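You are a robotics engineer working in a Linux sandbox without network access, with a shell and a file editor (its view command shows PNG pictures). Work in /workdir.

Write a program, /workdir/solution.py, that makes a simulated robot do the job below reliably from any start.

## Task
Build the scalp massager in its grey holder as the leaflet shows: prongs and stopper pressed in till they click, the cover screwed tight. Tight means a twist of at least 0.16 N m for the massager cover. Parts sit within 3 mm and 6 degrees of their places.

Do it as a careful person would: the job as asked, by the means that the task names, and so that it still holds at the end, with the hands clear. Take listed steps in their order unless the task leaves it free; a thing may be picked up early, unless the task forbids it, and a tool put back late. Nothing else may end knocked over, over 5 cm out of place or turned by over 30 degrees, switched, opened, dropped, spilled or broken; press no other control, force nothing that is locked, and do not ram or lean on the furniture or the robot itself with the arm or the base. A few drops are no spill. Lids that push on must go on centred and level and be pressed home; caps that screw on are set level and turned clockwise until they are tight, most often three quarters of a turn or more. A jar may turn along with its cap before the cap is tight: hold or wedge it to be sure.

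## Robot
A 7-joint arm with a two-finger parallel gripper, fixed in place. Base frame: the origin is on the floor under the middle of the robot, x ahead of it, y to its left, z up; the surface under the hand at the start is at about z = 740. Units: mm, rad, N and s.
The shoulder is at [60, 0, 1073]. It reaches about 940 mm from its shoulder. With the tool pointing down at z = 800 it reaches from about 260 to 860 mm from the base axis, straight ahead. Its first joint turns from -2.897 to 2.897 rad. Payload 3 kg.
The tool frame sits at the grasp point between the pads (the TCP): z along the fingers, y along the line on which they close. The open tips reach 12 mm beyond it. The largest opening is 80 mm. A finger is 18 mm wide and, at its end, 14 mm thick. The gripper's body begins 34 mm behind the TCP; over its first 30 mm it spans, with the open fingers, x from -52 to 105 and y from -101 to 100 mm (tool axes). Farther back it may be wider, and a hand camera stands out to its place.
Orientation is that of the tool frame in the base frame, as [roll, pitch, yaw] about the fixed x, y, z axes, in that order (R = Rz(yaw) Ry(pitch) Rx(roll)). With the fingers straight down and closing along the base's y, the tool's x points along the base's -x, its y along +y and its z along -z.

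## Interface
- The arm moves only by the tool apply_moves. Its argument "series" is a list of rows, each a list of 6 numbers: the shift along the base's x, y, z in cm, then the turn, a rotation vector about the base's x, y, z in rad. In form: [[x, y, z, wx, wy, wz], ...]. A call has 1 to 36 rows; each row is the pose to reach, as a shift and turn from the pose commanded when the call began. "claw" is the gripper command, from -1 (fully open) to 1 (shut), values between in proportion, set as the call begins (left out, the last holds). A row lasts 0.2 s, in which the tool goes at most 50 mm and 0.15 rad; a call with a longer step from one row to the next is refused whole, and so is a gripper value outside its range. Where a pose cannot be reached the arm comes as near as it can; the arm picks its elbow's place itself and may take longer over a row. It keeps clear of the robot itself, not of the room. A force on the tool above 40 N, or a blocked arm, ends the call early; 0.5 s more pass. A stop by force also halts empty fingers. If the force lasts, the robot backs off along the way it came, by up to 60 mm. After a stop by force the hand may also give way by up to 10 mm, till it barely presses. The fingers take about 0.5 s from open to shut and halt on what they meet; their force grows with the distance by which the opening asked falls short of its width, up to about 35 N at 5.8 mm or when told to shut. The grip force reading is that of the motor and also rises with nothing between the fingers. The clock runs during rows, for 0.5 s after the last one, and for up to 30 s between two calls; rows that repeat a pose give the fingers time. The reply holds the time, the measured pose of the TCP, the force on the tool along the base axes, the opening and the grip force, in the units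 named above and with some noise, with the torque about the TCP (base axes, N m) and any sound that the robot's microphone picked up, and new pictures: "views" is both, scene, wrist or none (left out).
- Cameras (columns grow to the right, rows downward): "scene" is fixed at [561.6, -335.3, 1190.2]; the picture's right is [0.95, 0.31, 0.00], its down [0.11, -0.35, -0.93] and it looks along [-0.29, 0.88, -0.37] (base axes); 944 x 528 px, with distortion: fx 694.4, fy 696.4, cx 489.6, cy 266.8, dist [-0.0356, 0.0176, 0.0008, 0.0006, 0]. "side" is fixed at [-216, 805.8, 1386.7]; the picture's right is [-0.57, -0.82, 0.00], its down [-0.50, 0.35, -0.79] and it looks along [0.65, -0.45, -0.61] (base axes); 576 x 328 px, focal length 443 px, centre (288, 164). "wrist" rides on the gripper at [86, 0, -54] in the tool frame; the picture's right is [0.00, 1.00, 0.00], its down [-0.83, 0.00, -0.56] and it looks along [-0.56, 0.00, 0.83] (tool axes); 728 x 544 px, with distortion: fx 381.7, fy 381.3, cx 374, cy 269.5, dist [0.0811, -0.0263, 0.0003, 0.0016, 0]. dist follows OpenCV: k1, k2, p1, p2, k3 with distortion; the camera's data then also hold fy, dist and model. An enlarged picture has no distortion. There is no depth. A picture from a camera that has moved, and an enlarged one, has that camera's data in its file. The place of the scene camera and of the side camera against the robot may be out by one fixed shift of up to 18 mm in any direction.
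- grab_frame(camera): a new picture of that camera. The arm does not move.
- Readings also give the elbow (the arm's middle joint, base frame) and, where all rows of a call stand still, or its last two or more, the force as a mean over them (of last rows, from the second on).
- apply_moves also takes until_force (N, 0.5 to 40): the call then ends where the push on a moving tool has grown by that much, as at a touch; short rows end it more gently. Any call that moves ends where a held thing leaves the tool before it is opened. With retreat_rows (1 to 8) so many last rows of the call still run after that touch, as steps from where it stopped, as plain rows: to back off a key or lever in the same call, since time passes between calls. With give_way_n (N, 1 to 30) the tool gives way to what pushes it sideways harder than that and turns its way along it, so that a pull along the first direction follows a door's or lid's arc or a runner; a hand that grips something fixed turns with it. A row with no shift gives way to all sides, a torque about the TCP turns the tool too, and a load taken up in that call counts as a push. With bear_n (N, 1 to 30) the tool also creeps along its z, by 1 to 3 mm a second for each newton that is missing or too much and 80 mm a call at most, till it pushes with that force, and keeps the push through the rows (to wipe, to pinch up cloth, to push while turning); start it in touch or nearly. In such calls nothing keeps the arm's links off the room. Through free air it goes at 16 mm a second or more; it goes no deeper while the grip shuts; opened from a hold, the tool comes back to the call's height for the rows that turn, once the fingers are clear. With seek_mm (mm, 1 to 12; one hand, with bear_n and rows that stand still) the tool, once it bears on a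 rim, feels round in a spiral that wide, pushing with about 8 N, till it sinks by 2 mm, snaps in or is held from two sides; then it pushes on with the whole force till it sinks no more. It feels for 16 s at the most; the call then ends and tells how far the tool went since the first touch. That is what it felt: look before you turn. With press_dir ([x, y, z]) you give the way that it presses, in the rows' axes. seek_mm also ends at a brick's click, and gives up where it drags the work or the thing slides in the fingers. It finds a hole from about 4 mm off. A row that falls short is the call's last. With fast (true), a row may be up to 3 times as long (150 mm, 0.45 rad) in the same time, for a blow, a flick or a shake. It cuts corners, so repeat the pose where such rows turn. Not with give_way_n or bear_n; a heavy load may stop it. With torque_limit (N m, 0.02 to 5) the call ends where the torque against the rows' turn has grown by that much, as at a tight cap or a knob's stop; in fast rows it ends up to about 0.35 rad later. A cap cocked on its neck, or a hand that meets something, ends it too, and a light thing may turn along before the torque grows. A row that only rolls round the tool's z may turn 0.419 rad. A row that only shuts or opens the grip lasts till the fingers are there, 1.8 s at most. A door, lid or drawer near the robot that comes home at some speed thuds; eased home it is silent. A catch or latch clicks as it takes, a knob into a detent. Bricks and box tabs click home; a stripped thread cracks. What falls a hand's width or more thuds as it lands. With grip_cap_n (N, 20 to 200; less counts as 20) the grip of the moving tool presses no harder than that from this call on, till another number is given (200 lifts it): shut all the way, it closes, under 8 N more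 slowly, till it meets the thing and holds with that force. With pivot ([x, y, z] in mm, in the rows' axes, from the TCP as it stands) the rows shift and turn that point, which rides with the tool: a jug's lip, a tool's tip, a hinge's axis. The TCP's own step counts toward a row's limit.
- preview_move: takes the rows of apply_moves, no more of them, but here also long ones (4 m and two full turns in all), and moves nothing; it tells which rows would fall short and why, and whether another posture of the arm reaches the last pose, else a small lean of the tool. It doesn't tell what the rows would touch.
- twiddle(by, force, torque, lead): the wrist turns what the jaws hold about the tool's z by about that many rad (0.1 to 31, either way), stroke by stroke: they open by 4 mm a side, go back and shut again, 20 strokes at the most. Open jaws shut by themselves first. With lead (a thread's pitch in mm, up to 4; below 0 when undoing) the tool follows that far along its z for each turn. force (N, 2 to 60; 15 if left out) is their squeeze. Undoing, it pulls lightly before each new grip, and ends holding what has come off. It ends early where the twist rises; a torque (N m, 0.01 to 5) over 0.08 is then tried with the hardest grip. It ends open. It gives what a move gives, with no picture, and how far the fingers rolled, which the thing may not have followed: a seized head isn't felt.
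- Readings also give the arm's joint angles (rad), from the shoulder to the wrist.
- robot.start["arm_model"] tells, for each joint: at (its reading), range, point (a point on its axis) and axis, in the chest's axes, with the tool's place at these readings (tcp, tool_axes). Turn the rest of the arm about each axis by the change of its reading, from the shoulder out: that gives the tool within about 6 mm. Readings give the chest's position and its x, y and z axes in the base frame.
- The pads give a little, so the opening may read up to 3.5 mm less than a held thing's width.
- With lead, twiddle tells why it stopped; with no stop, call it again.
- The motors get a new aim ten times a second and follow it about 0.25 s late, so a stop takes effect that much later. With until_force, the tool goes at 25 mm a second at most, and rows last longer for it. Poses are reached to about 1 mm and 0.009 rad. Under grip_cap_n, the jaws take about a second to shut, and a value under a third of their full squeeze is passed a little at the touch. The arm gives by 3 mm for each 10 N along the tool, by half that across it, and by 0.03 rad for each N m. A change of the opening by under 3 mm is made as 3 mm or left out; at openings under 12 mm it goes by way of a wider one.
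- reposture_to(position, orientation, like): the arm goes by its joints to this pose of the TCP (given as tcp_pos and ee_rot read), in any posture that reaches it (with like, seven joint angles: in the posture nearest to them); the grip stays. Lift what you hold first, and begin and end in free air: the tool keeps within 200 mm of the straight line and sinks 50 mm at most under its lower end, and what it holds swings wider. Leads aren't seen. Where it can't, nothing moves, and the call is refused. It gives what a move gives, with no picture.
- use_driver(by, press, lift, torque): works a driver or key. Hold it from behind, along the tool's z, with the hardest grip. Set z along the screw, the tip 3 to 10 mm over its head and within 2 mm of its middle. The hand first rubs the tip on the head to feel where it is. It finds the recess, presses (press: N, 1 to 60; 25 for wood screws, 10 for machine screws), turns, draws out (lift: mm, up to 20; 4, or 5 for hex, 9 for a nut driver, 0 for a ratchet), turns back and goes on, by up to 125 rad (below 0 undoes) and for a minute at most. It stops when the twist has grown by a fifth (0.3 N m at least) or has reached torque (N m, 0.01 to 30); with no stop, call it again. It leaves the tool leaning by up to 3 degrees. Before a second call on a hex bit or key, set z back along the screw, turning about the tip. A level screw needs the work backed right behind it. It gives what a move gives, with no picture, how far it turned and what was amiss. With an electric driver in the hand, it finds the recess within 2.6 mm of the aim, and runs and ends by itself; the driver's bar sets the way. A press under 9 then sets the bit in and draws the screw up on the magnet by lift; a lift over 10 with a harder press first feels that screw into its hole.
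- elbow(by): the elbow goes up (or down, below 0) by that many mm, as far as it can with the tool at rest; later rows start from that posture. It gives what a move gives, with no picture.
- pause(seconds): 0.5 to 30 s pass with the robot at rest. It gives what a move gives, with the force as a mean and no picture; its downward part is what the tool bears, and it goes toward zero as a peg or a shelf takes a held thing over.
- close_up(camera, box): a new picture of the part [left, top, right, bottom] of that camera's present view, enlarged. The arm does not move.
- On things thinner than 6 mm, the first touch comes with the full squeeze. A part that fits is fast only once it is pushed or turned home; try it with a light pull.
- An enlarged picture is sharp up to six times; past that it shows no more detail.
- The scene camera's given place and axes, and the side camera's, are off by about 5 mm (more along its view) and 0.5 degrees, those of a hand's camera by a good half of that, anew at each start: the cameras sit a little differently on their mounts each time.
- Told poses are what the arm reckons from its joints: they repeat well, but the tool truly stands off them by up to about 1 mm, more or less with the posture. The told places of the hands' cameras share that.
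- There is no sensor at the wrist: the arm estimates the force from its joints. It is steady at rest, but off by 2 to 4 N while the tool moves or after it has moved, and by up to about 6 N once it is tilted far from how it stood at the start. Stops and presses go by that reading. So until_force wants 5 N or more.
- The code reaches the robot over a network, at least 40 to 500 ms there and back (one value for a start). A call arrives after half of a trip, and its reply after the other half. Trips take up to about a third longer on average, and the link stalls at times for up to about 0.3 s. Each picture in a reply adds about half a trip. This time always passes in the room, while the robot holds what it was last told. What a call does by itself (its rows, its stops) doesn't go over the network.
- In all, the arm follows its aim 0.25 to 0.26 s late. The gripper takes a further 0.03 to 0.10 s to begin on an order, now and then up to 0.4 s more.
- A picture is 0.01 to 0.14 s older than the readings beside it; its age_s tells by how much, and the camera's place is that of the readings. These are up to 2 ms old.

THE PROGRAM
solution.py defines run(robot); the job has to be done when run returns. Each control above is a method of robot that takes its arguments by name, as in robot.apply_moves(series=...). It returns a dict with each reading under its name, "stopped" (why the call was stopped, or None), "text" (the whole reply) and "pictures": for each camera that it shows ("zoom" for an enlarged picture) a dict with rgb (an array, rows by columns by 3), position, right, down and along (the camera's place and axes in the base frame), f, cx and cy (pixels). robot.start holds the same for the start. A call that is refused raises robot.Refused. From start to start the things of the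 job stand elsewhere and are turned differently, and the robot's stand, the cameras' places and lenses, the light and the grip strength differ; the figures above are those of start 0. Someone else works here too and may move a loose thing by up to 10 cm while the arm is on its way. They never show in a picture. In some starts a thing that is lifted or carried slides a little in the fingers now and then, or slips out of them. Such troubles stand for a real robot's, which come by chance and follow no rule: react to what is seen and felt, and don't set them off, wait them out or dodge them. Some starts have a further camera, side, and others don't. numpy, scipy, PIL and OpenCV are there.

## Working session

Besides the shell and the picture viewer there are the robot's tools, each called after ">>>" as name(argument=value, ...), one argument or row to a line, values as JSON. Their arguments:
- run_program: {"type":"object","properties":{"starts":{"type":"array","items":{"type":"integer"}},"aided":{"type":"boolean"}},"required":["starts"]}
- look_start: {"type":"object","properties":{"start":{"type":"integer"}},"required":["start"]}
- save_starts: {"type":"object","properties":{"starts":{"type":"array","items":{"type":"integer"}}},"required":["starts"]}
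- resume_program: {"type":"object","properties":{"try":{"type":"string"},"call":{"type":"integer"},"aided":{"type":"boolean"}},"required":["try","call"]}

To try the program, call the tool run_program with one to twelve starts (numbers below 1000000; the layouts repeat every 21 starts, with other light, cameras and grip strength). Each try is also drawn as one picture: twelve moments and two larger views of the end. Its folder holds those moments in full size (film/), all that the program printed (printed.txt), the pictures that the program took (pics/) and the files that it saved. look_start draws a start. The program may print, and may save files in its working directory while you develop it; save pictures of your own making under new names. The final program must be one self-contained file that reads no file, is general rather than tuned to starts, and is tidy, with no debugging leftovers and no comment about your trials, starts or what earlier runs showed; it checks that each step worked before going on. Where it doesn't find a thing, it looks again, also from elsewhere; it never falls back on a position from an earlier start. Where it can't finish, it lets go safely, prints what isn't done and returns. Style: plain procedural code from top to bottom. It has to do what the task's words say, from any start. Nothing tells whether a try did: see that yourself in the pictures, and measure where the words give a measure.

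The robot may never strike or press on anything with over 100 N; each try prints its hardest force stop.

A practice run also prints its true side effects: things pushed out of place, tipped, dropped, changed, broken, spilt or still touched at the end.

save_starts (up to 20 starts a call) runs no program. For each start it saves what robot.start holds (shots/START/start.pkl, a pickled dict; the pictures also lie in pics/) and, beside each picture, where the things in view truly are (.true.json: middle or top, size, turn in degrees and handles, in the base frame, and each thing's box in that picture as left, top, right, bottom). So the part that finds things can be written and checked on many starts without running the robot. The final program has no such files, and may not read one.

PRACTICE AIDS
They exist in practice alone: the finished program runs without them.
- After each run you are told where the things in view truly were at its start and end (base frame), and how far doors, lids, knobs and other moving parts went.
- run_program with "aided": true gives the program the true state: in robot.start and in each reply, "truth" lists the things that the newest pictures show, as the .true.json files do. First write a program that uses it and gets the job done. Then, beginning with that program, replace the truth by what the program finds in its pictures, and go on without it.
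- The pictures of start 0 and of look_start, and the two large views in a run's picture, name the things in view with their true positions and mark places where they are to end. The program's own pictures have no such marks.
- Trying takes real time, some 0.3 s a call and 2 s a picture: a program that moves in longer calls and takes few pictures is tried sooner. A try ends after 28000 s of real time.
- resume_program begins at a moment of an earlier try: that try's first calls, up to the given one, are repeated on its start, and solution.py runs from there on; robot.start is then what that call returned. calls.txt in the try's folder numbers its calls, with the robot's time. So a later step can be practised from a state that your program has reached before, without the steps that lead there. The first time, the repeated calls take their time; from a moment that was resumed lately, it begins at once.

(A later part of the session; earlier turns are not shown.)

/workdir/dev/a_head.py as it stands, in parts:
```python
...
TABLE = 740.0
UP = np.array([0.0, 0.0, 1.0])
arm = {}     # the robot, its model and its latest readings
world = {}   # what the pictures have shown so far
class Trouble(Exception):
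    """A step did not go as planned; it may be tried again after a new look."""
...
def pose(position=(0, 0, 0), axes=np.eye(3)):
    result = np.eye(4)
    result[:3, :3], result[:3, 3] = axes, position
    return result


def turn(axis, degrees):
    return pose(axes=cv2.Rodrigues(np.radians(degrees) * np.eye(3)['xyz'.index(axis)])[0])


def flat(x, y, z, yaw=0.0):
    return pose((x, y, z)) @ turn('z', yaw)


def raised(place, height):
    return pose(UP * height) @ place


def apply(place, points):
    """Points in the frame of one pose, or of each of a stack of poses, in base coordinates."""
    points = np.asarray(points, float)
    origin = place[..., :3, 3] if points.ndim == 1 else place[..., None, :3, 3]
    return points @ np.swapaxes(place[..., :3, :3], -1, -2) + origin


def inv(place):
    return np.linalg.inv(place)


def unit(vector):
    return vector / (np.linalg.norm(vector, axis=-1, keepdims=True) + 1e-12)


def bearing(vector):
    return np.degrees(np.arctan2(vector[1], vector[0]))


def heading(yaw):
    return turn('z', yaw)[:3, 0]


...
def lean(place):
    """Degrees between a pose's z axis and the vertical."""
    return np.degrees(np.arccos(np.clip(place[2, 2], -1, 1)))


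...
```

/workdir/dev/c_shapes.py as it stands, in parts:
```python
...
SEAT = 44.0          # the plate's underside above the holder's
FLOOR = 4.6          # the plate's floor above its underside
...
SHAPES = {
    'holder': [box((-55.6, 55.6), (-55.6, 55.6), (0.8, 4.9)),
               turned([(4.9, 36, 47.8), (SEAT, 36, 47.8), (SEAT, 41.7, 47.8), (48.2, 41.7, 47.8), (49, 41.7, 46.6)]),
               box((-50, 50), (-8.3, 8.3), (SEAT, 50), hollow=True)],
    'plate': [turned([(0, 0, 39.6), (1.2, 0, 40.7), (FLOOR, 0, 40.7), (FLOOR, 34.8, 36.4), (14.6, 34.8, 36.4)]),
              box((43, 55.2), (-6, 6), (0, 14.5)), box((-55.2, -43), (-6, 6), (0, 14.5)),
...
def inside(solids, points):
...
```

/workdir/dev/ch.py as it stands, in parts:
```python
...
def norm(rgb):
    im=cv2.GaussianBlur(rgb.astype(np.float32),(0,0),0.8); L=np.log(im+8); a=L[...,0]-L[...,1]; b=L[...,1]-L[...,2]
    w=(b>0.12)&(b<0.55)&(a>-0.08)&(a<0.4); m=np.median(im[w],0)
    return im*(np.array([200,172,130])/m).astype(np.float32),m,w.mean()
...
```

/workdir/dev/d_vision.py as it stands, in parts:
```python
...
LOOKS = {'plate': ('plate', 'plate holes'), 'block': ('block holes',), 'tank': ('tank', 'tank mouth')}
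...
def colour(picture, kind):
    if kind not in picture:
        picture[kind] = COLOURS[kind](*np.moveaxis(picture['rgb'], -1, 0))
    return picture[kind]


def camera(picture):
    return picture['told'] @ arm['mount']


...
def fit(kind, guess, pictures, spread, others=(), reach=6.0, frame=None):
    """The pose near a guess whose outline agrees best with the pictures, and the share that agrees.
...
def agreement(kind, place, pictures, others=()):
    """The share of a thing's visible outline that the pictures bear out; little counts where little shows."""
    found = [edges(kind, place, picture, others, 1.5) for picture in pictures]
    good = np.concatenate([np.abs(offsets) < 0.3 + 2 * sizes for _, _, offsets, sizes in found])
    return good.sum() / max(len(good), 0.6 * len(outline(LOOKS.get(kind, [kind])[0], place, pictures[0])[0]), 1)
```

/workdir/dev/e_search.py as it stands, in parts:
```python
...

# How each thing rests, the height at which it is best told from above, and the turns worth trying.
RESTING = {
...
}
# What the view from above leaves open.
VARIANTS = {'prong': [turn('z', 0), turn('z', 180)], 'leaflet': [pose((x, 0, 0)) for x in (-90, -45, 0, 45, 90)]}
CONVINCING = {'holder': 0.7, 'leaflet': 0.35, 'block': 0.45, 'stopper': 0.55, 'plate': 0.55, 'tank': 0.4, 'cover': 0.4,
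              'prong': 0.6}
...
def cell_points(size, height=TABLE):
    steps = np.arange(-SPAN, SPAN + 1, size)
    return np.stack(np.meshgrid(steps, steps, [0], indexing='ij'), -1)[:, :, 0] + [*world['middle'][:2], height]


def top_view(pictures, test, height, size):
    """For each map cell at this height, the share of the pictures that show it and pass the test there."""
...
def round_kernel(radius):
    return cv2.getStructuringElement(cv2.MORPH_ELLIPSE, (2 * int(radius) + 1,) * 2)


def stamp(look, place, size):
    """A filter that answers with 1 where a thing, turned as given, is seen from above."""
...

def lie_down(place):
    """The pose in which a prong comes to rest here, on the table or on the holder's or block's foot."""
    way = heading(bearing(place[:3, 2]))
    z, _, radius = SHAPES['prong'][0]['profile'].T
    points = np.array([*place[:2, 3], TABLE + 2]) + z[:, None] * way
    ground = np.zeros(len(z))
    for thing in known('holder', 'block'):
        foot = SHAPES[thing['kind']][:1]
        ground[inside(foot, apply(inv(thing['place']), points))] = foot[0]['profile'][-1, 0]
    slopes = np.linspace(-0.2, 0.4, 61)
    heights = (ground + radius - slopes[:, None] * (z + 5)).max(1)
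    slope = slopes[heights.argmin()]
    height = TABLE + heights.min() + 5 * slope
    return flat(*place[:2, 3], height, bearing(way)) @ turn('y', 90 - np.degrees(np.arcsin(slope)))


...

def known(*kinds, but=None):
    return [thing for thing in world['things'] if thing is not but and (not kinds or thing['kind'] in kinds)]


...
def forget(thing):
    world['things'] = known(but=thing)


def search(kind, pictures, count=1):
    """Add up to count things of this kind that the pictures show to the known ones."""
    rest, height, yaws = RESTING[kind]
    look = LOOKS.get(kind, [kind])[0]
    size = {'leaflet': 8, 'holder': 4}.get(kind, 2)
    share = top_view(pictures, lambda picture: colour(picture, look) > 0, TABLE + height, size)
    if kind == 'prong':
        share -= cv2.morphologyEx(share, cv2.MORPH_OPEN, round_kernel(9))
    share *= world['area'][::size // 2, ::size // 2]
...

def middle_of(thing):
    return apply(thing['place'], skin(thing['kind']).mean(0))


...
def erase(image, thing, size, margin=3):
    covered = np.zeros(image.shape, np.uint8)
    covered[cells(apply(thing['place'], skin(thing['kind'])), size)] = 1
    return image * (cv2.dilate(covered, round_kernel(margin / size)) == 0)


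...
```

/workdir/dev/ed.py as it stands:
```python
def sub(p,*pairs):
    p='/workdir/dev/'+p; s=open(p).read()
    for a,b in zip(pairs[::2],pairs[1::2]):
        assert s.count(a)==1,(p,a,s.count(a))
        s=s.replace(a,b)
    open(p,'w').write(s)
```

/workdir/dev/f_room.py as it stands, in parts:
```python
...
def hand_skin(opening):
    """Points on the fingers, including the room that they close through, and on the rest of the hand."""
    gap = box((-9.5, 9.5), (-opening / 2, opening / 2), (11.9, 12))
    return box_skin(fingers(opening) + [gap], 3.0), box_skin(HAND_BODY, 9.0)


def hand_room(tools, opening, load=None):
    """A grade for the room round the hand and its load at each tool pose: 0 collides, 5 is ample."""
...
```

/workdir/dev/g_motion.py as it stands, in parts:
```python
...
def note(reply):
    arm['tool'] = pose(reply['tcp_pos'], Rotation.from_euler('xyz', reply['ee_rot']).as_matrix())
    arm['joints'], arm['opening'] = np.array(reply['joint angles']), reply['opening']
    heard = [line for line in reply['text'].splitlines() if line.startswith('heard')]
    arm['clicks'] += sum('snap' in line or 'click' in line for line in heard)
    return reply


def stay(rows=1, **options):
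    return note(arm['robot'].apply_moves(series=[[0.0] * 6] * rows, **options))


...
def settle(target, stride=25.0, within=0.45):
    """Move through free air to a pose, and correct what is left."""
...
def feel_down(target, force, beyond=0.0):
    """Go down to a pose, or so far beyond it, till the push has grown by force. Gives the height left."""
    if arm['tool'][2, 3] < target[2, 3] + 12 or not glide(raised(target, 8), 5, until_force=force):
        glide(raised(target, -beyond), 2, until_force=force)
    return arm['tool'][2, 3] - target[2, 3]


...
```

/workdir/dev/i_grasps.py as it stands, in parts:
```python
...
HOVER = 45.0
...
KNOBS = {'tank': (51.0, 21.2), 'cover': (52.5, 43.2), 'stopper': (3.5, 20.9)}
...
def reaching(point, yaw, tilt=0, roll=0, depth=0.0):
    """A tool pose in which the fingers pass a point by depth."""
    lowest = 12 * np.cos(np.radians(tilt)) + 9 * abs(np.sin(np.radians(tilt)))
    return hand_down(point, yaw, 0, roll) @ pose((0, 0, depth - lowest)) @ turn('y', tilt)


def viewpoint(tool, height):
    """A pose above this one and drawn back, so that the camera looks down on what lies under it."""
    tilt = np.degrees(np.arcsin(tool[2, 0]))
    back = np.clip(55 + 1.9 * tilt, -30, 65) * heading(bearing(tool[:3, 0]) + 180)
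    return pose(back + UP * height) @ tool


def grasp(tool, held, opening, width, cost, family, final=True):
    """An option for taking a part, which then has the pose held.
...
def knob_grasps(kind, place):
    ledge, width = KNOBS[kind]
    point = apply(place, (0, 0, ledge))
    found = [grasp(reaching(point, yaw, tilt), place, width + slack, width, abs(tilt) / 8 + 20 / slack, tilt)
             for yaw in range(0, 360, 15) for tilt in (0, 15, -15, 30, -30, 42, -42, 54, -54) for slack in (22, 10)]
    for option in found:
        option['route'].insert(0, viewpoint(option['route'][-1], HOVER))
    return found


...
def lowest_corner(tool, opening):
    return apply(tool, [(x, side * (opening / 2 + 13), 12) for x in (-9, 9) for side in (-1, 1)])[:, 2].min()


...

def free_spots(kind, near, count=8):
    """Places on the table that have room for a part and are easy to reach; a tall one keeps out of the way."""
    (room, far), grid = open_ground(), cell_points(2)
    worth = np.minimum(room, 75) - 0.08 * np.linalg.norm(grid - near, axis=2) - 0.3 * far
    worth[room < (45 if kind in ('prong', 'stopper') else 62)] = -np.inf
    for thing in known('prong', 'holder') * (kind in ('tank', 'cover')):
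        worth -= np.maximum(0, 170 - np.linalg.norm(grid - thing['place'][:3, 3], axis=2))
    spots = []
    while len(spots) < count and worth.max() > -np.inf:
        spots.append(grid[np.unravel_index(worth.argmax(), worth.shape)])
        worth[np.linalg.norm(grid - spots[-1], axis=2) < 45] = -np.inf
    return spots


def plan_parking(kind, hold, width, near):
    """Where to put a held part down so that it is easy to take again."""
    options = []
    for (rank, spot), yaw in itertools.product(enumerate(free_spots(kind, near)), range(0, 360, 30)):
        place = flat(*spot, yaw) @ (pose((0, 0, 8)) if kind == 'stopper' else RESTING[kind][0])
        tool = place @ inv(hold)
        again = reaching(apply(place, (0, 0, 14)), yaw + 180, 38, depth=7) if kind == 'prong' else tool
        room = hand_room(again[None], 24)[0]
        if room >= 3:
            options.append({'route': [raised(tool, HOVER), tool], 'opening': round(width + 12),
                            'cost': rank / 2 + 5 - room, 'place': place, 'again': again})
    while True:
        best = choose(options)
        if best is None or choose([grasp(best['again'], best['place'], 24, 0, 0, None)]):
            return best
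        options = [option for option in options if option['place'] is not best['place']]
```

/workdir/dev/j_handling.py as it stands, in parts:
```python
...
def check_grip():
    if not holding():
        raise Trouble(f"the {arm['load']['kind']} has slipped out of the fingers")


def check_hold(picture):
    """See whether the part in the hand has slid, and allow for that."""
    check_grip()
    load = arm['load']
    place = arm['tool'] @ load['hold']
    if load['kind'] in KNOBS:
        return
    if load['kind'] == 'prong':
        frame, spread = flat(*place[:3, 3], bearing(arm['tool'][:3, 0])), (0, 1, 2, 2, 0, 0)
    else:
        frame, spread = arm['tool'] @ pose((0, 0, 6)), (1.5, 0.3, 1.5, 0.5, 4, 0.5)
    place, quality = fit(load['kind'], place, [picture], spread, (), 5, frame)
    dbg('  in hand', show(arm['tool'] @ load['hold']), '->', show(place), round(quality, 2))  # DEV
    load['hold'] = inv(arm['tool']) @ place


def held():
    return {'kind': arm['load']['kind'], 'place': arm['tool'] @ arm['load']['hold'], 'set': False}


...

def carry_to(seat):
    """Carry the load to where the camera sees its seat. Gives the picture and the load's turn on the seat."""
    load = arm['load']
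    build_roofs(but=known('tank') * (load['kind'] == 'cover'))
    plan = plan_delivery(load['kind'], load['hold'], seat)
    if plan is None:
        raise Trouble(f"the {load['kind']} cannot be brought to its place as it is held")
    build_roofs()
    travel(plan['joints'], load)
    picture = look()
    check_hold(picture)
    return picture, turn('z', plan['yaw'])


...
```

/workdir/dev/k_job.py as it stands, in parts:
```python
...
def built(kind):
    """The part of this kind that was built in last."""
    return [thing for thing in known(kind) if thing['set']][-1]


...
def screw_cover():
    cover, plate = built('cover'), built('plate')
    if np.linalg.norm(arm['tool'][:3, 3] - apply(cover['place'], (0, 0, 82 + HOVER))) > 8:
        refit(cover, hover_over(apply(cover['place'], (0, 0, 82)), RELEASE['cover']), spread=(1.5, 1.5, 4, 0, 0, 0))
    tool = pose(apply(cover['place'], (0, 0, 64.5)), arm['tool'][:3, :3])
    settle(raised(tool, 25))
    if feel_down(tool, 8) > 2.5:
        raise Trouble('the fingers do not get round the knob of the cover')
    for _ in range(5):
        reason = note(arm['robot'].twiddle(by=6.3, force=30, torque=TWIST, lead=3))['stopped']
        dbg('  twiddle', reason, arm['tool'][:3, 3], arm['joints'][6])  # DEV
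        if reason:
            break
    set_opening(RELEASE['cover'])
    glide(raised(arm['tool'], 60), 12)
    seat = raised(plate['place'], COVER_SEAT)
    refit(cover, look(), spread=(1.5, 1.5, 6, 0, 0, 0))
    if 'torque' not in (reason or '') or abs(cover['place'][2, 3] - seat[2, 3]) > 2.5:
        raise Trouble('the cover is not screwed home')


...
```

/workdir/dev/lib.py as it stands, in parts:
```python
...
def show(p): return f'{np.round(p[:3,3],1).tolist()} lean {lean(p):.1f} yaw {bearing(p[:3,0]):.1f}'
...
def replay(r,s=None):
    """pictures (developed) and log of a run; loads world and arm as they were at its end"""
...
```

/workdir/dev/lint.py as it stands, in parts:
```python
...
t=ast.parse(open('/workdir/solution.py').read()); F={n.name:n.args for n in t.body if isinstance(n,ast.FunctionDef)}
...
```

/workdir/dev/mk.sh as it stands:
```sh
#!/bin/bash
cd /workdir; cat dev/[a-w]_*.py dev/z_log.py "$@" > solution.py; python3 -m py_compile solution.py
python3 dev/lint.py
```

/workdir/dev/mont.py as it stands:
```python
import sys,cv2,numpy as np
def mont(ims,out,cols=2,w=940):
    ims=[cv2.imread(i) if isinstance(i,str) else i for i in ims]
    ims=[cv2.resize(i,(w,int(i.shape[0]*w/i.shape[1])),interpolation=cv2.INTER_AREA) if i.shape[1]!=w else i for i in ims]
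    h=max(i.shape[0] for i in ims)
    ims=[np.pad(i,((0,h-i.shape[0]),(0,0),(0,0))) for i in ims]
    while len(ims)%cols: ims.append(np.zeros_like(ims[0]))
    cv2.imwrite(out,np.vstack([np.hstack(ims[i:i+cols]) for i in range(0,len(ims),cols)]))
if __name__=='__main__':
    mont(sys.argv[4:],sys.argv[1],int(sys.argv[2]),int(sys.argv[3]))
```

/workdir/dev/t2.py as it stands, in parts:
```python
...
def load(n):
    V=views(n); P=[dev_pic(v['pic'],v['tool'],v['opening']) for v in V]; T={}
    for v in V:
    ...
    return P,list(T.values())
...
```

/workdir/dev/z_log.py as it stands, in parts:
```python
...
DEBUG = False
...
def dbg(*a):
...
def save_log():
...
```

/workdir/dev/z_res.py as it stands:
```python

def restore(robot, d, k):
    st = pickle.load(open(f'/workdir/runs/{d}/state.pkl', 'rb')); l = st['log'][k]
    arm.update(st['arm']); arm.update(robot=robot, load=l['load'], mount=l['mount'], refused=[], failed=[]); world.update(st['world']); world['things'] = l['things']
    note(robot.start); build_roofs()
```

>>> resume_program(
  try="030_start12",
  call=125,
  aided=true,
)

```text
start 12: the program ran to its end; ended at 296 s after 13 calls; force stops 0; side effects: ap prong is still touched; picture: runs/035_start12/film.png
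truly, at the start (base frame, mm): prong plate middle [361.0, 376.0, 747.0], turned 106.0 degrees; oil tank middle [373.0, 510.0, 776.0], turned -87.0 degrees; roller prong middle [463.0, 610.0, 746.0], turned 47.0 degrees; roller prong middle [563.0, 635.0, 746.0], turned 32.0 degrees; roller prong middle [317.0, 630.0, 746.0], turned 103.0 degrees; roller prong middle [786.0, 435.0, 746.0], turned -9.0 degrees; roller prong middle [624.0, 581.0, 746.0], turned 84.0 degrees; massager cover middle [739.0, 529.0, 774.0], turned -147.0 degrees; filler stopper middle [700.0, 393.0, 783.0], turned -165.0 degrees; address label middle [175.0, 463.0, 815.0], turned 0.0 degrees; label feeder middle [175.0, 506.0, 777.0], turned 0.0 degrees; pink mailer right inner wall middle [63.0, 438.0, 741.0], turned to 0.0 degrees (shut 90.0, open 0.0); balm tin middle [155.0, 355.0, 750.0], turned 0.0 degrees; pink mailer right wall top middle [31.0, 438.0, 741.0], turned to 0.0 degrees (shut 90.0, open 0.0); pink mailer right back ear middle [-9.0, 526.0, 741.0], turned to 0.0 degrees (shut 90.0, open 0.0); pink mailer right outer wall middle [-2.0, 439.0, 741.0], turned to -0.0 degrees (shut 90.0, open 0.0)
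truly, at the end (base frame, mm): prong plate middle [580.0, 510.0, 791.0], turned 179.0 degrees; oil tank middle [373.0, 510.0, 776.0], turned -87.0 degrees; roller prong middle [463.0, 610.0, 746.0], turned 47.0 degrees; roller prong middle [563.0, 635.0, 746.0], turned 32.0 degrees; roller prong middle [317.0, 630.0, 746.0], turned 103.0 degrees; roller prong middle [579.0, 511.0, 797.0], turned -61.0 degrees; roller prong middle [591.0, 594.0, 746.0], turned 21.0 degrees; massager cover middle [739.0, 529.0, 774.0], turned -147.0 degrees; filler stopper middle [700.0, 393.0, 783.0], turned -165.0 degrees; prong block middle [618.0, 371.0, 760.0], turned 15.0 degrees; massager leaflet middle [469.0, 781.0, 873.0], turned -3.0 degrees; label feeder middle [175.0, 506.0, 777.0], turned 0.0 degrees; address label middle [175.0, 463.0, 815.0], turned 0.0 degrees
truly, parts that move: pink mailer right inner wall turns from 90 (shut) to 0 (open) degrees: 0 at the start, 0 to 0 on the way, 0 at the end; pink mailer right wall top turns from 90 (shut) to 0 (open) degrees: 0 at the start, 0 to 0 on the way, 0 at the end; pink mailer right back ear turns from 90 (shut) to 0 (open) degrees: 0 at the start, 0 to 0 on the way, 0 at the end; pink mailer right outer wall turns from 90 (shut) to 0 (open) degrees: -0 at the start, -0 to -0 on the way, -0 at the end; pink mailer right lid wing turns from 90 (shut) to 0 (open) degrees: 0 at the start, 0 to 0 on the way, 0 at the end
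believed [625.3 463.  866.8] [625.4 463.  862. ] [[-0.36, 0.71, -0.6], [0.37, 0.7, 0.61], [0.85, -0.0, -0.52]]
start [631.5 456.3 874.3] [('plate', [581.0, 510.0, 791.0], 179.0, 0), ('prong', [625.0, 463.0, 863.0], -61.0, 1)]
58 [585.3 503.7 866.9] [('plate', [581.0, 510.0, 791.0], 179.0, 0), ('prong', [579.0, 510.0, 855.0], -62.0, 1)]
20 [585.9 503.9 829.6] [('plate', [581.0, 510.0, 791.0], 179.0, 0), ('prong', [579.0, 510.0, 818.0], -62.0, 1)]
-0.3380866707852874
down [586.2 504.4 809. ] [('plate', [580.0, 510.0, 791.0], 179.0, 0), ('prong', [579.0, 511.0, 797.0], -61.0, 1)]
```

```bash
cd /workdir && cat > dev/z_x1.py <<'E'

def run(robot):
    restore(robot, '030_start0', 67)
    cover, plate = built('cover'), built('plate')
    cover['set'] = True
    tool = pose(apply(cover['place'], (0, 0, 64.5)), arm['tool'][:3, :3])
    settle(raised(tool, 25)); feel_down(tool, 8)
    def tr(tag):
        stay(views='both')
        print(tag, [(t['name'][-5:], t['centre'][2], t['yaw']) for t in arm['truth'] if t['name'][-5:] in ('cover', 'plate')])
    for tq in (0.25, 0.25, 0.25, 0.35, 0.5, 0.7, 1.0):
        r = note(robot.twiddle(by=6.3, force=30, torque=tq, lead=3))
        print(tq, r['fingers rolled'], r['stopped'], [l for l in r['text'].splitlines() if 'heard' in l or 'twist' in l and 'stopped' not in l]); tr('')
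    save_log()
E
sed -i 's/^def run(robot):\n    restore/X/' dev/z_x1.py; python3 - <<'E'
import pickle
st=pickle.load(open('/workdir/runs/030_start0/state.pkl','rb')); l=st['log'][67]; print(l['call'], [(t['kind'],t['set']) for t in l['things']])
E
sed -i "s/    cover, plate = built('cover'), built('plate')/    cover, plate = known('cover')[0], built('plate')/" dev/z_x1.py; dev/mk.sh dev/z_res.py dev/z_x1.py
```

```text
477 [('holder', True), ('leaflet', True), ('block', False), ('stopper', False), ('plate', True), ('prong', True), ('prong', True), ('prong', True), ('prong', True), ('prong', True), ('tank', True), ('cover', False)]
```

>>> resume_program(
  try="030_start0",
  call=477,
  aided=true,
)

```text
start 0: the program ran to its end; ended at 968 s after 19 calls; force stops 0; side effects: none; picture: runs/036_start0/film.png
truly, at the start (base frame, mm): prong plate middle [197.0, 477.0, 747.0], turned -25.0 degrees; oil tank middle [415.0, 595.0, 776.0], turned -129.0 degrees; roller prong middle [481.0, 244.0, 746.0], turned -164.0 degrees; roller prong middle [245.0, 628.0, 746.0], turned -127.0 degrees; roller prong middle [302.0, 525.0, 746.0], turned 178.0 degrees; roller prong middle [434.0, 380.0, 750.0], turned -23.0 degrees; roller prong middle [511.0, 472.0, 746.0], turned -23.0 degrees; massager cover middle [566.0, 388.0, 774.0], turned 173.0 degrees; filler stopper middle [412.0, 258.0, 783.0], turned 132.0 degrees; prong block middle [355.0, 321.0, 760.0], turned -48.0 degrees
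truly, at the end (base frame, mm): prong plate middle [418.0, 445.0, 791.0], turned -46.0 degrees; oil tank middle [327.0, 625.0, 776.0], turned 125.0 degrees; roller prong middle [418.0, 445.0, 781.0], turned -30.0 degrees; roller prong middle [418.0, 422.0, 781.0], turned -64.0 degrees; roller prong middle [395.0, 445.0, 781.0], turned 163.0 degrees; roller prong middle [441.0, 444.0, 781.0], turned 16.0 degrees; roller prong middle [419.0, 468.0, 781.0], turned -102.0 degrees; massager cover middle [418.0, 445.0, 823.0], turned -173.0 degrees; filler stopper middle [412.0, 258.0, 783.0], turned 132.0 degrees; prong block middle [355.0, 321.0, 760.0], turned -48.0 degrees; massager leaflet middle [561.0, 702.0, 873.0], turned -53.0 degrees; address label middle [98.0, 699.0, 815.0], turned -45.0 degrees; label feeder middle [128.0, 729.0, 777.0], turned -45.0 degrees
truly, parts that move: pink mailer right inner wall turns from 90 (shut) to 0 (open) degrees: 0 at the start, 0 to 0 on the way, 0 at the end; pink mailer right wall top turns from 90 (shut) to 0 (open) degrees: 0 at the start, 0 to 0 on the way, 0 at the end
0.25 6.301 None []
 [('plate', 791.0, -46.0), ('cover', 826.0, -173.0)]
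0.25 5.533 the twist at the wrist rose to the torque asked for []
 [('plate', 791.0, -44.0), ('cover', 823.0, -171.0)]
0.25 0.052 the twist at the wrist rose to the torque asked for []
 [('plate', 791.0, -45.0), ('cover', 823.0, -172.0)]
0.35 0.192 the twist at the wrist rose to the torque asked for []
 [('plate', 791.0, -44.0), ('cover', 823.0, -171.0)]
0.5 0.14 the twist at the wrist rose to the torque asked for []
 [('plate', 791.0, -44.0), ('cover', 823.0, -171.0)]
0.7 0.628 the twist at the wrist rose to the torque asked for []
 [('plate', 791.0, -44.0), ('cover', 823.0, -171.0)]
1.0 3.508 it turns too hard, or the strokes slip, at about 0.81 N m []
 [('plate', 791.0, -46.0), ('cover', 823.0, -173.0)]
```

```bash
cd /workdir
cp -r dev /tmp/dev_030 && python3 - <<'E'
exec(open('/workdir/dev/ed.py').read())
s=open('/workdir/dev/e_search.py').read()
a=s.index('# How each thing rests'); b=s.index('# What the view from above')
s=s[:a]+'''# A way of resting: the pose over the ground, the height that is best told from above, and the turns worth trying.
PLATE_FLAT = (np.eye(4), 9, range(0, 180, 10))
PRONG_LYING = (flat(8, 0, 6.9) @ turn('y', 83), 7, range(0, 180, 12))
TANK_UPRIGHT = (np.eye(4), 38, [0])
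TANK_LYING = (flat(-30, 0, 33.55) @ turn('y', 90), 34, range(0, 360, 15))
COVER_UPRIGHT = (np.eye(4), 42, [0])
COVER_LYING = (flat(-30, 0, 40.7) @ turn('y', 90), 41, range(0, 360, 15))
STOPPER_UPRIGHT = (flat(0, 0, 8), 22, [0])
STOPPER_LYING = (flat(-4, 0, 10.45) @ turn('y', 90), 11, range(0, 360, 20))
STOPPER_OVERTURNED = (flat(0, 0, 13.9) @ turn('y', 180), 14, [0])

# How each thing may rest, on what (None for the table) and how high that ground is; the usual way comes first.
RESTING = {
    'holder': [((np.eye(4), 6, range(0, 90, 10)), None, 0)],
    'leaflet': [((turn('x', -27), 0, range(0, 360, 6)), None, 0)],
    'block': [((np.eye(4), 40, range(0, 180, 4)), None, 0)],
    'plate': [(PLATE_FLAT, None, 0), (PLATE_FLAT, 'holder', SEAT + 3)],
    'prong': [(PRONG_LYING, None, 0), (PRONG_LYING, 'block', 40), (PRONG_LYING, 'holder', SEAT + FLOOR)],
    'tank': [(TANK_UPRIGHT, None, 0), (TANK_LYING, None, 0), (TANK_UPRIGHT, 'holder', SEAT + 10)],
    'cover': [(COVER_UPRIGHT, None, 0), (COVER_LYING, None, 0), (COVER_UPRIGHT, 'holder', SEAT + 15)],
    'stopper': [(STOPPER_UPRIGHT, 'block', 32)] + [
        (way, *ground) for way in (STOPPER_UPRIGHT, STOPPER_LYING, STOPPER_OVERTURNED)
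        for ground in ((None, 0), ('block', 40))],
}
'''+s[b:]
a=s.index('def lie_down'); b=s.index('def known')
s=s[:a]+'''def ground_under(points):
    """The height of the table, or of what stands on it, closely under each point."""
    columns = points[:, None] - np.arange(0, 16, 0.25)[:, None] * UP
    filled = np.zeros(columns.shape[:2], bool)
    for thing in known('holder', 'block', 'plate'):
        filled |= inside(SHAPES[thing['kind']], apply(inv(thing['place']), columns))
    return np.where(filled & ~filled[:, :1], columns[..., 2] + 0.1, TABLE).max(1)


def lie_down(place):
    """The pose in which a prong comes to rest here."""
    way = heading(bearing(place[:3, 2]))
    z, _, radius = SHAPES['prong'][0]['profile'].T
    ground = ground_under(np.array([*place[:2, 3], max(place[2, 3], TABLE + 7)]) + z[:, None] * way)
    slopes = np.linspace(-0.2, 0.4, 61)
    heights = (ground + radius - slopes[:, None] * (z + 5)).max(1)
    slope = slopes[heights.argmin()]
    return flat(*place[:2, 3], heights.min() + 5 * slope, bearing(way)) @ turn('y', 90 - np.degrees(np.arcsin(slope)))


def fit_resting(kind, guess, pictures, others, reach):
    """Fit a thing that rests as guessed; one that has been in the hand may also have come down askew."""
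    if kind == 'prong':
        rough, _ = fit(kind, lie_down(guess), pictures, (reach, reach, 3, 4, 4, 15), others, reach)
        place, quality = fit(kind, lie_down(rough), pictures, (2, 2, 0.5, 2, 2, 5), others, 2)
        place = lie_down(place)
    else:
        spread = (reach, reach, 7 if kind == 'holder' else 0.7, 0, 0, 10)
        place, quality = fit(kind, guess, pictures, spread, others, reach)
    if quality < 0.8 and kind in arm['handled']:
        askew = fit(kind, guess, pictures, (reach, reach, 5, 8, 8, 10), others, reach + 2)
        if askew[1] > max(quality + 0.15, 0.65):
            return askew
    return place, quality


'''+s[b:]
a=s.index('def search'); b=s.index('def middle_of')
s=s[:a]+'''def near(things, kind, place):
    """How many of these things are of this kind and at this place."""
    middle = middle_of({'kind': kind, 'place': place})
    return sum(thing['kind'] == kind and np.linalg.norm(middle_of(thing) - middle) < 6 for thing in things)


def sightings(kind, resting, pictures, count):
    """Up to count things of this kind, resting like this, that the pictures show and that aren't known yet."""
    (rest, height, yaws), support, ground = resting
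    look = LOOKS.get(kind, [kind])[0]
    size = {'leaflet': 8, 'holder': 4}.get(kind, 2)
    share = top_view(pictures, lambda picture: colour(picture, look) > 0, TABLE + ground + height, size)
    if kind == 'prong':
        share -= cv2.morphologyEx(share, cv2.MORPH_OPEN, round_kernel(9))
    share *= world['area'][::size // 2, ::size // 2]
    for thing in known(kind):
        share = erase(share, thing, size)
    allowed = np.ones_like(share)
    if support:
        allowed -= erase(allowed, known(support)[0], size, 40 if support == 'holder' else 3) if known(support) else 1
    if kind == 'leaflet':   # it faces the holder
        allowed = np.array([(cell_points(size) - world['middle']) @ heading(yaw + 90) > 0 for yaw in yaws])
    stamps, found = [stamp(look, turn('z', yaw) @ rest, size) for yaw in yaws], []
    for _ in range(count + 4):
        scores = allowed * [cv2.filter2D(share, -1, each, borderType=cv2.BORDER_CONSTANT) for each in stamps]
        if len(found) == count or scores.max() < 0.08:
            break
        k, *cell = np.unravel_index(scores.argmax(), scores.shape)
        spot = flat(*cell_points(size)[tuple(cell)][:2], TABLE + ground, yaws[k])
        guesses = [spot @ variant @ rest for variant in VARIANTS.get(kind, [np.eye(4)])]
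        fits = [fit_resting(kind, guess, pictures, known() + found, 3 * size) for guess in guesses]
        place, quality = max(fits, key=second)
        dbg('     try', kind, show(place), round(scores.max(), 2), round(quality, 2)) if DEBUG or quality < CONVINCING[kind] or kind in arm['handled'] else 0  # DEV
        quality -= max(0, 0.25 - scores.max()) + 0.1 * near(arm['mistaken'], kind, place)
        convincing = quality > CONVINCING[kind] and not near(known() + found, kind, place)
        if convincing:
            found.append({'kind': kind, 'place': place, 'set': kind in ('holder', 'leaflet'), 'quality': quality})
        share = erase(share, {'kind': look, 'place': place if convincing else guesses[len(guesses) // 2]}, size)
    return found


def search(kind, pictures, count=1):
    """Add up to count things of this kind that the pictures show to the known ones."""
    ways = RESTING[kind] if 'clutter' in world else RESTING[kind][:1]
    found = [thing for resting in ways for thing in sightings(kind, resting, pictures, count)]
    found.sort(key=lambda thing: -thing['quality'])
    distinct = [thing for k, thing in enumerate(found) if not near(found[:k], kind, thing['place'])]
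    world['things'] += distinct[:count]


'''+s[b:]
open('/workdir/dev/e_search.py','w').write(s)

sub('i_grasps.py',
'''    ledge, width = KNOBS[kind]
    point = apply(place, (0, 0, ledge))
    found = [grasp(reaching(point, yaw, tilt), place, width + slack, width, abs(tilt) / 8 + 20 / slack, tilt)
             for yaw in range(0, 360, 15) for tilt in (0, 15, -15, 30, -30, 42, -42, 54, -54) for slack in (22, 10)]
    for option in found:
        option['route'].insert(0, viewpoint(option['route'][-1], HOVER))
    return found
''','''    """Grasps of a round part by its top, whether it stands or lies; an overturned stopper is taken from its foot."""
    ledge, width = KNOBS[kind]
    flip = flat(0, 0, 13.9) @ turn('y', 180) if lean(place) > 135 else np.eye(4)
    found = []
    for yaw, tilt, slack in itertools.product(range(0, 360, 15), (0, 15, -15, 30, -30, 42, -42, 54, -54, 64, -64), (22, 10)):
        held = place @ turn('z', yaw)
        tool = held @ flip @ reaching((0, 0, ledge), 0, tilt)
        slant = 180 - lean(tool)
        if slant < 62 and abs(tool[2, 1]) < 0.13 and lowest_corner(tool, width + slack) > TABLE + 1:
            found.append(grasp(tool, held, width + slack, width, max(slant, abs(tilt)) / 8 + 20 / slack, tilt))
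            found[-1]['route'].insert(0, viewpoint(tool, HOVER))
    return found
''',
'''def plan_parking(kind, hold, width, near):
    """Where to put a held part down so that it is easy to take again."""
    options = []
    for (rank, spot), yaw in itertools.product(enumerate(free_spots(kind, near)), range(0, 360, 30)):
        place = flat(*spot, yaw) @ (pose((0, 0, 8)) if kind == 'stopper' else RESTING[kind][0])
        tool = place @ inv(hold)
        again = reaching(apply(place, (0, 0, 14)), yaw + 180, 38, depth=7) if kind == 'prong' else tool
        room = hand_room(again[None], 24)[0]
        if room >= 3:
            options.append({'route': [raised(tool, HOVER), tool], 'opening': round(width + 12),
                            'cost': rank / 2 + 5 - room, 'place': place, 'again': again})
''','''def parking_poses(kind, hold, width):
    """The poses over the table in which the hand can let go of a part, the best first."""
    rests = [way[0] for way, support, _ in RESTING[kind] if support is None]
    if kind == 'stopper':   # overturned, it is let go so far tilted that it falls on its side
        rests[2] = flat(0, 0, 16) @ turn('y', 128)
    rests = [rest @ turn('z', spin) for rest in rests for spin in (0, 180)]
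    tools = [raised(rest, TABLE) @ inv(hold) for rest in rests]
    body = hand_skin(0)[1]
    return [rest for rest, tool in zip(rests, tools)
            if lowest_corner(tool, width) > TABLE - 1 and apply(tool, body)[:, 2].min() > TABLE + 4]


def plan_parking(kind, hold, width, close_to):
    """Where to put a held part down so that it is easy to take again."""
    options, rests = [], parking_poses(kind, hold, width)[:1]
    for (rank, spot), yaw, rest in itertools.product(enumerate(free_spots(kind, close_to)), range(0, 360, 30), rests):
        place = flat(*spot, yaw) @ rest
        tool = place @ inv(hold)
        again = reaching(apply(place, (0, 0, 14)), yaw + 180, 38, depth=7) if kind == 'prong' else tool
        room = hand_room(again[None], 24)[0]
        if room >= 3 - 2 * (kind == 'stopper'):
            options.append({'route': [raised(tool, HOVER), tool], 'opening': round(width + 12),
                            'cost': rank / 2 + 5 - room, 'place': place, 'again': again})
''',
'def free_spots(kind, near, count=8):','def free_spots(kind, close_to, count=8):',
'np.linalg.norm(grid - near, axis=2)','np.linalg.norm(grid - close_to, axis=2)')
E
cat dev/t5.py dev/t6.py dev/lint.py | head -90
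```

```text
exec(open('/workdir/dev/lib.py').read())
np.set_printoptions(linewidth=200,suppress=True,precision=2)
def load_world(n):
    st=pickle.load(open(f'/workdir/shots/{n}/start.pkl','rb')); learn_arm(st); arm['clicks']=0; note(st)
    w,m=pickle.load(open(f'/tmp/c{n}.pkl','rb')); world.clear(); world.update(w); arm['mount']=m
    for p in known('prong'): p['place']=lie_down(p['place'])
    if not known('leaflet') or n==18: world['clutter']=np.minimum(world['clutter'],TABLE+85)*0
    arm['joints']=postures([hand_down((*world['middle'][:2]*0.9,1000),bearing(world['middle'])+180)])[0]; arm['tool']=forward(arm['joints'][None])[2][0]
def short(b): return f"[{str(b.get('family','')).replace(' ','')} g{b['grade']} c{b['cost']:.0f} o{b['opening']}]"
def simulate():
    out=[]; G=globals(); st={}
    def take(part,plan,route=None): st.update(part=part,plan=plan); forget(part); arm['failed']=[]; out.append(part['kind'][:2]+(short(plan) if price(plan)>5 else ''))
    def park():
        p,b=st['part'],st['plan']; build_roofs(); k=plan_parking(p['kind'],b['hold'],b['width'],p['place'][:3,3]); p['place']=k['place']; p['parked']=1; world['things'].append(p); out[-1]='mv-'+out[-1]
    def shove(p,b):
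        w=(b['route'][-1]-b['route'][-2])[:3,3]; L=np.linalg.norm(w); out.append(f"a{(bearing(w)-bearing(p['place'][:3,2]))%360:.0f}")
        p['place']=b['outcome']; arm['failed'].append(b['route'][-1]); out.append(f"SHOVE{'t' if b['by tip'] else 'h'}{L:.0f}"+short(b))
    def fish_out(p): plan_into_bore(p); forget(p); build_roofs(); p['place']=lie_down(flat(*free_spots('prong',world['middle'])[0])@RESTING['prong'][0]); world['things'].append(p); out.append('bore')
    G.update(take=take,park=park,shove=shove,fish_out=fish_out,review=lambda:None,dbg=lambda *a:0)
    pl=raised(known('holder')[0]['place'],SEAT); clear_holder(); [fish_out(p) for p in prongs_by_holder(0,30)]; out.append('|')
    jobs=[('plate',pl,pl)]+[('prong',pl@pose((*h,FLOOR+PRONG_LENGTH-9)),pl@pose((*h,FLOOR))) for h in HOLES]+[('tank',raised(pl,5),raised(pl,5)),('cover',raised(pl,11.5),raised(pl,5)),('stopper',raised(pl,78),raised(pl,78))]
    for kind,seat,final in jobs:
        if not loose(kind): continue
        try: fetch(kind,seat); st['part'].update(place=final,set=True); world['things'].append(st['part'])
        except Trouble: out.append(f'STUCK {[p["place"][:3,3].round().tolist() for p in loose(kind)]}'); [p.update(set=True,place=final) for p in loose(kind)]
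    return ' '.join(out)
if __name__=='__main__':
  for n in map(int,sys.argv[1:]):
    load_world(n); t0=time.time(); o=simulate(); print(n,round(time.time()-t0),o,flush=True)
__name__='x'
exec(open('/workdir/dev/t2.py').read())
import io,contextlib
for n in map(int,sys.argv[1:]):
    P,T=load(n); P=P[1:]
    arm['mount']=np.eye(4); world.clear(); world['things']=[]; world['middle']=camera(P[0])[:3,3]
    o=io.StringIO()
    with contextlib.redirect_stdout(o):
        map_table(P[:1]); search('holder',P[:1]); world['middle']=known()[0]['place'][:3,3].copy(); calibrate([[p] for p in P]); map_table(P); search('leaflet',P); world['area']=cv2.dilate(world['table'],round_kernel(15))
        for leaflet in known('leaflet'): world['area'] *= apply(inv(flat(*leaflet['place'][:3, 3], bearing(leaflet['place'][:3, 0]))), cell_points(2))[..., 1] < 0
        ok=find_parts(P); map_clutter()
    h=known()[0]
    if abs(np.cos(np.radians(bearing(h['place'][:3,0])-bearing(known('block')[0]['place'][:3,0]))))<.7: h['place']=h['place']@turn('z',90)
    pickle.dump((dict(world),arm['mount']),open(f'/tmp/c{n}.pkl','wb'))
    print(n,ok," ".join(x["kind"][:2]+str(int(100*agreement(x["kind"],x["place"],P,known(but=x)))) for x in known()),[l.strip() for l in o.getvalue().splitlines() if 'try' in l and 'leaf' not in l])
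import ast,builtins,sys
t=ast.parse(open('/workdir/solution.py').read()); F={n.name:n.args for n in t.body if isinstance(n,ast.FunctionDef)}
top=set(F)|set(dir(builtins))
for n in t.body:
    if not isinstance(n,ast.FunctionDef):
        top|={x.id for x in ast.walk(n) if isinstance(x,ast.Name) and isinstance(x.ctx,ast.Store)}|{(a.asname or a.name) for x in ast.walk(n) if isinstance(x,(ast.Import,ast.ImportFrom)) for a in x.names}|({n.name} if isinstance(n,ast.ClassDef) else set())
used=set()
for f in t.body:
    loc={x.id for x in ast.walk(f) if isinstance(x,ast.Name) and isinstance(x.ctx,ast.Store)}|{x.arg for x in ast.walk(f) if isinstance(x,ast.arg)}|{x.name for x in ast.walk(f) if isinstance(x,(ast.ExceptHandler,ast.FunctionDef))}
    loads={x.id for x in ast.walk(f) if isinstance(x,ast.Name) and isinstance(x.ctx,ast.Load)}; used|=loads
    for x in loads-loc-top: print('undefined',x,getattr(f,'name',''))
    if isinstance(f,ast.FunctionDef):
        if '-u' in sys.argv:
            for x in loc-loads-{'_',f.name,None}: print('unused',x,'in',f.name)
        for c in ast.walk(f):
            if isinstance(c,ast.Call) and isinstance(c.func,ast.Name) and c.func.id in F:
                if c.func.id in loc-{f.name}: print('shadowed call',c.func.id,f.name)
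                a=F[c.func.id]; star=[x for x in c.args if isinstance(x,ast.Starred)]; n=len(c.args)-len(star)
                for x in star:
                    s=ast.unparse(x); n+=2 if ':2' in s else 3 if ':3' in s else 99
                if n<90 and not a.vararg and (n>len(a.args) or n+len(c.keywords)<len(a.args)-len(a.defaults)): print('arity',f.name,ast.unparse(c)[:90])
if '-u' in sys.argv: print('unused globals',sorted(x for x in top-used-set(dir(builtins))))
```

```bash
cd /workdir && python3 - <<'E'
exec(open('/workdir/dev/ed.py').read())
sub('i_grasps.py',
'''lowest_corner(tool, width) > TABLE - 1 and''','''lowest_corner(tool, width) > TABLE - 4 and''',
'''    options, rests = [], parking_poses(kind, hold, width)[:1]
    for (rank, spot), yaw, rest in itertools.product(enumerate(free_spots(kind, close_to)), range(0, 360, 30), rests):
''','''    options, spots, rests = [], enumerate(free_spots(kind, close_to)), enumerate(parking_poses(kind, hold, width))
    for (rank, spot), (choice, rest), yaw in itertools.product(spots, rests, range(0, 360, 30)):
''',
"'cost': rank / 2 + 5 - room,","'cost': rank / 2 + 6 * choice + 5 - room,")
sub('j_handling.py',
'''        forget(part)
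        raise Trouble(f'the {kind} is no longer where it was')''','''        forget(part)
        arm['mistaken'].append(part)
        arm['failed'].append(plan['route'][-1])
        raise Trouble(f'the {kind} is no longer where it was')''',
'''    forget(part)
    if not grip_is''','''    forget(part)
    arm['handled'].add(kind)
    if not grip_is''')
s=open('/workdir/dev/j_handling.py').read()
a=s.index('def check_hold'); b=s.index('def held()')
s=s[:a]+'''def seen_in_hand(picture):
    """Where the picture shows the part in the hand, and how well."""
    kind, place = held()['kind'], held()['place']
    if kind == 'prong':   # its distance from the camera hardly shows
        end_on = round(abs(unit(camera(picture)[:3, 3] - place[:3, 3]) @ place[:3, 2]))
        frame, spread = place, (1.5 * end_on, 1, 1.5 * (1 - end_on), 1.5, 3 * end_on, 0)
    elif kind == 'plate':
        frame, spread = arm['tool'] @ pose((0, 0, 6)), (1.5, 0.3, 1.5, 0.5, 4, 0.5)
    else:
        frame, spread = place @ pose((0, 0, KNOBS[kind][0] + 8)), (0, 0.5, 3, 0, 2, 0)
    return fit(kind, place, [picture], spread, (), 5, frame)


def check_hold(picture):
    """See whether the part in the hand has slid, and allow for that."""
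    check_grip()
    load = arm['load']
    place, quality = seen_in_hand(picture)
    dbg('  in hand', show(arm['tool'] @ load['hold']), '->', show(place), round(quality, 2))  # DEV
    load['hold'] = inv(arm['tool']) @ place


'''+s[b:]
open('/workdir/dev/j_handling.py','w').write(s)
sub('lib.py',"arm['failed']=[];","arm['failed']=[]; arm['mistaken']=[]; arm['handled']=set();")
E
cat > /tmp/v.py <<'E'
exec(open('/workdir/dev/lib.py').read())
import collections
R=collections.defaultdict(list)
for r,s in [(25,2),(25,3),(25,10),(25,11),(30,0),(30,1),(30,6),(30,8),(30,12),(30,17)]:
  P=replay(r,s)
  for k,p in enumerate(P):
    l=p['log']
    if l['by'][-1]!='carry_to': continue
    arm.update(mount=l['mount'],load=l['load'],tool=l['tool'])
    before=held()['place']; place,q=seen_in_hand(p); kind=l['load']['kind']
    d=inv(before)@place; rv=Rotation.from_matrix(d[:3,:3]).as_rotvec(degrees=True)
    if kind=='prong': kind+=str(round(abs(unit(camera(p)[:3, 3] - place[:3, 3]) @ place[:3, 2]),1)>.5)
    R[kind].append(f"{s}:{k} {' '.join(f'{x:.1f}' for x in d[:3,3])} r {rv[0]:.1f} {rv[1]:.1f} q{q:.2f}/{agreement(l['load']['kind'],before,[p]):.2f}")
for k,v in R.items(): print(k); print(' | '.join(v))
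E
python3 /tmp/v.py
```

```text
plate
2:14 0.5 -0.5 0.2 r 0.0 0.2 q0.86/0.73 | 3:14 0.3 -0.1 -0.1 r 0.0 -0.1 q0.86/0.89 | 10:15 0.5 0.2 0.1 r 1.1 -0.2 q0.86/0.84 | 11:17 0.0 0.1 -0.1 r 0.1 0.0 q0.90/0.90 | 0:17 0.2 0.1 0.2 r -0.1 0.1 q0.86/0.86 | 1:20 -0.2 -0.0 -0.2 r -0.0 0.0 q0.86/0.86 | 6:24 0.6 -0.3 -3.6 r -0.0 -3.5 q0.84/0.13 | 8:20 0.8 0.2 -4.4 r -0.3 -3.7 q0.80/0.08 | 12:22 0.8 -0.6 -0.0 r 0.1 -0.2 q0.89/0.65 | 17:27 -0.7 0.9 -4.4 r 0.4 4.3 q0.83/0.12
prongFalse
2:19 0.0 0.4 0.2 r -0.1 -0.0 q0.90/0.88 | 2:27 0.0 -0.2 -0.3 r 0.0 -0.0 q0.90/0.94 | 2:35 0.0 0.3 -0.2 r -0.2 -0.0 q0.87/0.90 | 2:43 0.0 0.1 -0.1 r -0.2 -0.0 q0.90/0.90 | 2:50 0.0 1.5 0.3 r -0.4 -0.0 q0.72/0.15 | 3:19 0.0 0.4 -0.5 r -0.5 -0.0 q0.85/0.89 | 3:27 0.0 -0.4 -0.0 r 0.1 -0.0 q0.88/0.90 | 3:35 0.0 0.7 0.3 r -0.3 -0.0 q0.83/0.78 | 3:43 0.0 0.1 0.4 r -0.2 -0.0 q0.86/0.83 | 3:51 0.0 0.0 0.2 r -0.1 -0.0 q0.89/0.89 | 10:20 0.0 -0.8 1.0 r -0.3 -0.0 q0.80/0.45 | 10:28 0.0 -0.6 0.6 r -0.4 -0.0 q0.86/0.79 | 10:36 0.0 -0.1 0.3 r -0.2 -0.0 q0.91/0.88 | 10:44 0.0 -0.0 1.0 r -0.2 -0.0 q0.88/0.71 | 10:52 -0.0 -0.5 1.2 r 0.1 0.0 q0.83/0.63 | 11:22 0.0 0.0 0.3 r 0.2 -0.0 q0.87/0.85 | 11:27 0.0 0.9 0.0 r 0.0 -0.0 q0.81/0.52 | 11:32 0.0 1.1 -0.6 r -0.2 -0.0 q0.83/0.16 | 11:40 0.0 -0.4 0.2 r 0.0 -0.0 q0.90/0.88 | 11:48 0.0 0.1 0.1 r -0.1 -0.0 q0.85/0.81 | 0:22 0.0 -1.4 -0.1 r 0.2 -0.0 q0.89/0.12 | 0:32 0.0 0.2 -1.6 r 0.2 -0.0 q0.87/0.74 | 0:40 0.0 0.5 -1.0 r 0.1 -0.0 q0.84/0.75 | 0:48 0.0 -1.1 1.0 r 0.1 -0.0 q0.88/0.20 | 1:25 0.0 0.3 0.7 r -0.1 -0.0 q0.91/0.85 | 1:30 0.0 1.0 0.0 r -0.3 -0.0 q0.88/0.50 | 1:38 0.0 1.0 -0.3 r -0.4 -0.0 q0.90/0.63 | 1:46 0.0 0.3 1.2 r -0.3 0.0 q0.88/0.68 | 1:58 0.0 0.1 0.6 r 0.1 -0.0 q0.88/0.84 | 6:32 0.0 -0.1 -1.7 r -0.6 -0.0 q0.85/0.78 | 6:40 0.0 -0.2 -0.0 r -0.1 -0.0 q0.89/0.90 | 6:48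 0.0 0.9 0.8 r -0.1 -0.0 q0.87/0.45 | 6:56 0.0 1.4 0.1 r 0.2 0.0 q0.87/0.32 | 6:67 0.0 0.2 -0.6 r 0.2 -0.0 q0.86/0.90 | 8:25 0.0 -0.4 0.7 r 0.4 -0.0 q0.90/0.78 | 8:30 0.0 -1.1 0.2 r 1.0 -0.0 q0.74/0.41 | 8:37 0.0 -0.7 1.4 r 0.1 -0.0 q0.89/0.59 | 8:52 0.0 0.5 0.3 r -0.1 -0.0 q0.84/0.85 | 12:31 0.0 1.0 0.1 r -0.1 -0.0 q0.89/0.38 | 12:35 0.0 0.7 -0.1 r -0.2 -0.0 q0.94/0.90 | 17:35 0.0 -0.7 0.6 r 0.6 -0.0 q0.88/0.74 | 17:43 0.0 0.3 0.6 r 0.2 0.0 q0.87/0.81 | 17:54 0.0 -0.6 1.2 r -0.0 -0.0 q0.84/0.69 | 17:68 0.0 0.5 0.2 r -0.2 -0.0 q0.87/0.88 | 17:80 0.0 -0.4 0.7 r 0.5 -0.0 q0.83/0.76
tank
2:54 0.7 -0.2 -0.7 r 0.0 -0.7 q0.76/0.70 | 3:64 -1.5 0.1 0.8 r 0.0 1.4 q0.58/0.39 | 10:56 0.4 0.6 -0.5 r 0.0 -0.4 q0.79/0.68 | 11:52 -0.9 -0.3 0.1 r -0.0 0.9 q0.88/0.80 | 0:52 -0.3 0.6 -0.3 r 0.0 0.3 q0.74/0.68 | 0:55 -1.5 0.2 0.4 r -0.0 1.4 q0.83/0.57 | 0:59 1.0 0.6 1.2 r 0.0 -1.0 q0.85/0.80 | 0:62 -0.2 0.6 0.2 r 0.0 0.2 q0.85/0.83 | 1:62 -0.1 -0.5 0.3 r -0.0 0.1 q0.60/0.60 | 6:73 -1.0 0.5 0.4 r 0.0 0.9 q0.77/0.73 | 6:76 -0.4 0.7 -0.5 r 0.0 0.4 q0.77/0.72 | 17:84 0.5 0.1 -0.7 r -0.0 -0.5 q0.74/0.68
cover
2:58 -0.7 -0.4 0.1 r 0.0 0.6 q0.60/0.58 | 3:68 -0.2 0.2 -0.7 r 0.0 0.2 q0.58/0.57 | 10:60 -0.4 -0.2 -0.0 r 0.0 0.4 q0.79/0.75 | 11:56 -1.0 -0.8 -0.2 r -0.0 1.0 q0.77/0.60 | 0:66 0.3 0.2 -0.3 r 0.0 -0.3 q0.73/0.74 | 1:66 -1.2 -0.3 -0.1 r -0.0 1.1 q0.75/0.70 | 6:80 1.1 0.4 -0.2 r 0.0 -1.0 q0.62/0.54 | 17:90 0.7 -0.2 -0.2 r 0.0 -0.6 q0.81/0.77
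stopper
2:63 0.4 0.4 0.6 r 0.0 -2.2 q0.29/0.29 | 3:73 1.5 0.6 -0.0 r 0.0 -7.7 q0.63/0.23 | 10:65 0.5 -0.1 0.8 r 0.0 -2.7 q0.17/0.22 | 11:61 -0.5 -1.0 0.4 r -0.0 2.4 q0.57/0.21 | 0:71 1.0 -0.1 0.1 r -0.0 -5.2 q0.51/0.29 | 1:71 0.8 0.6 -0.5 r 0.0 -3.8 q0.50/0.50 | 6:85 0.0 -0.2 7.5 r -0.0 -0.2 q0.03/0.00 | 17:95 1.1 0.3 -0.0 r -0.0 -5.4 q0.50/0.39
prongTrue
0:27 1.2 -0.0 0.0 r 0.3 0.2 q1.00/0.19 | 12:27 1.3 1.4 0.0 r 1.2 0.8 q0.95/0.20
```

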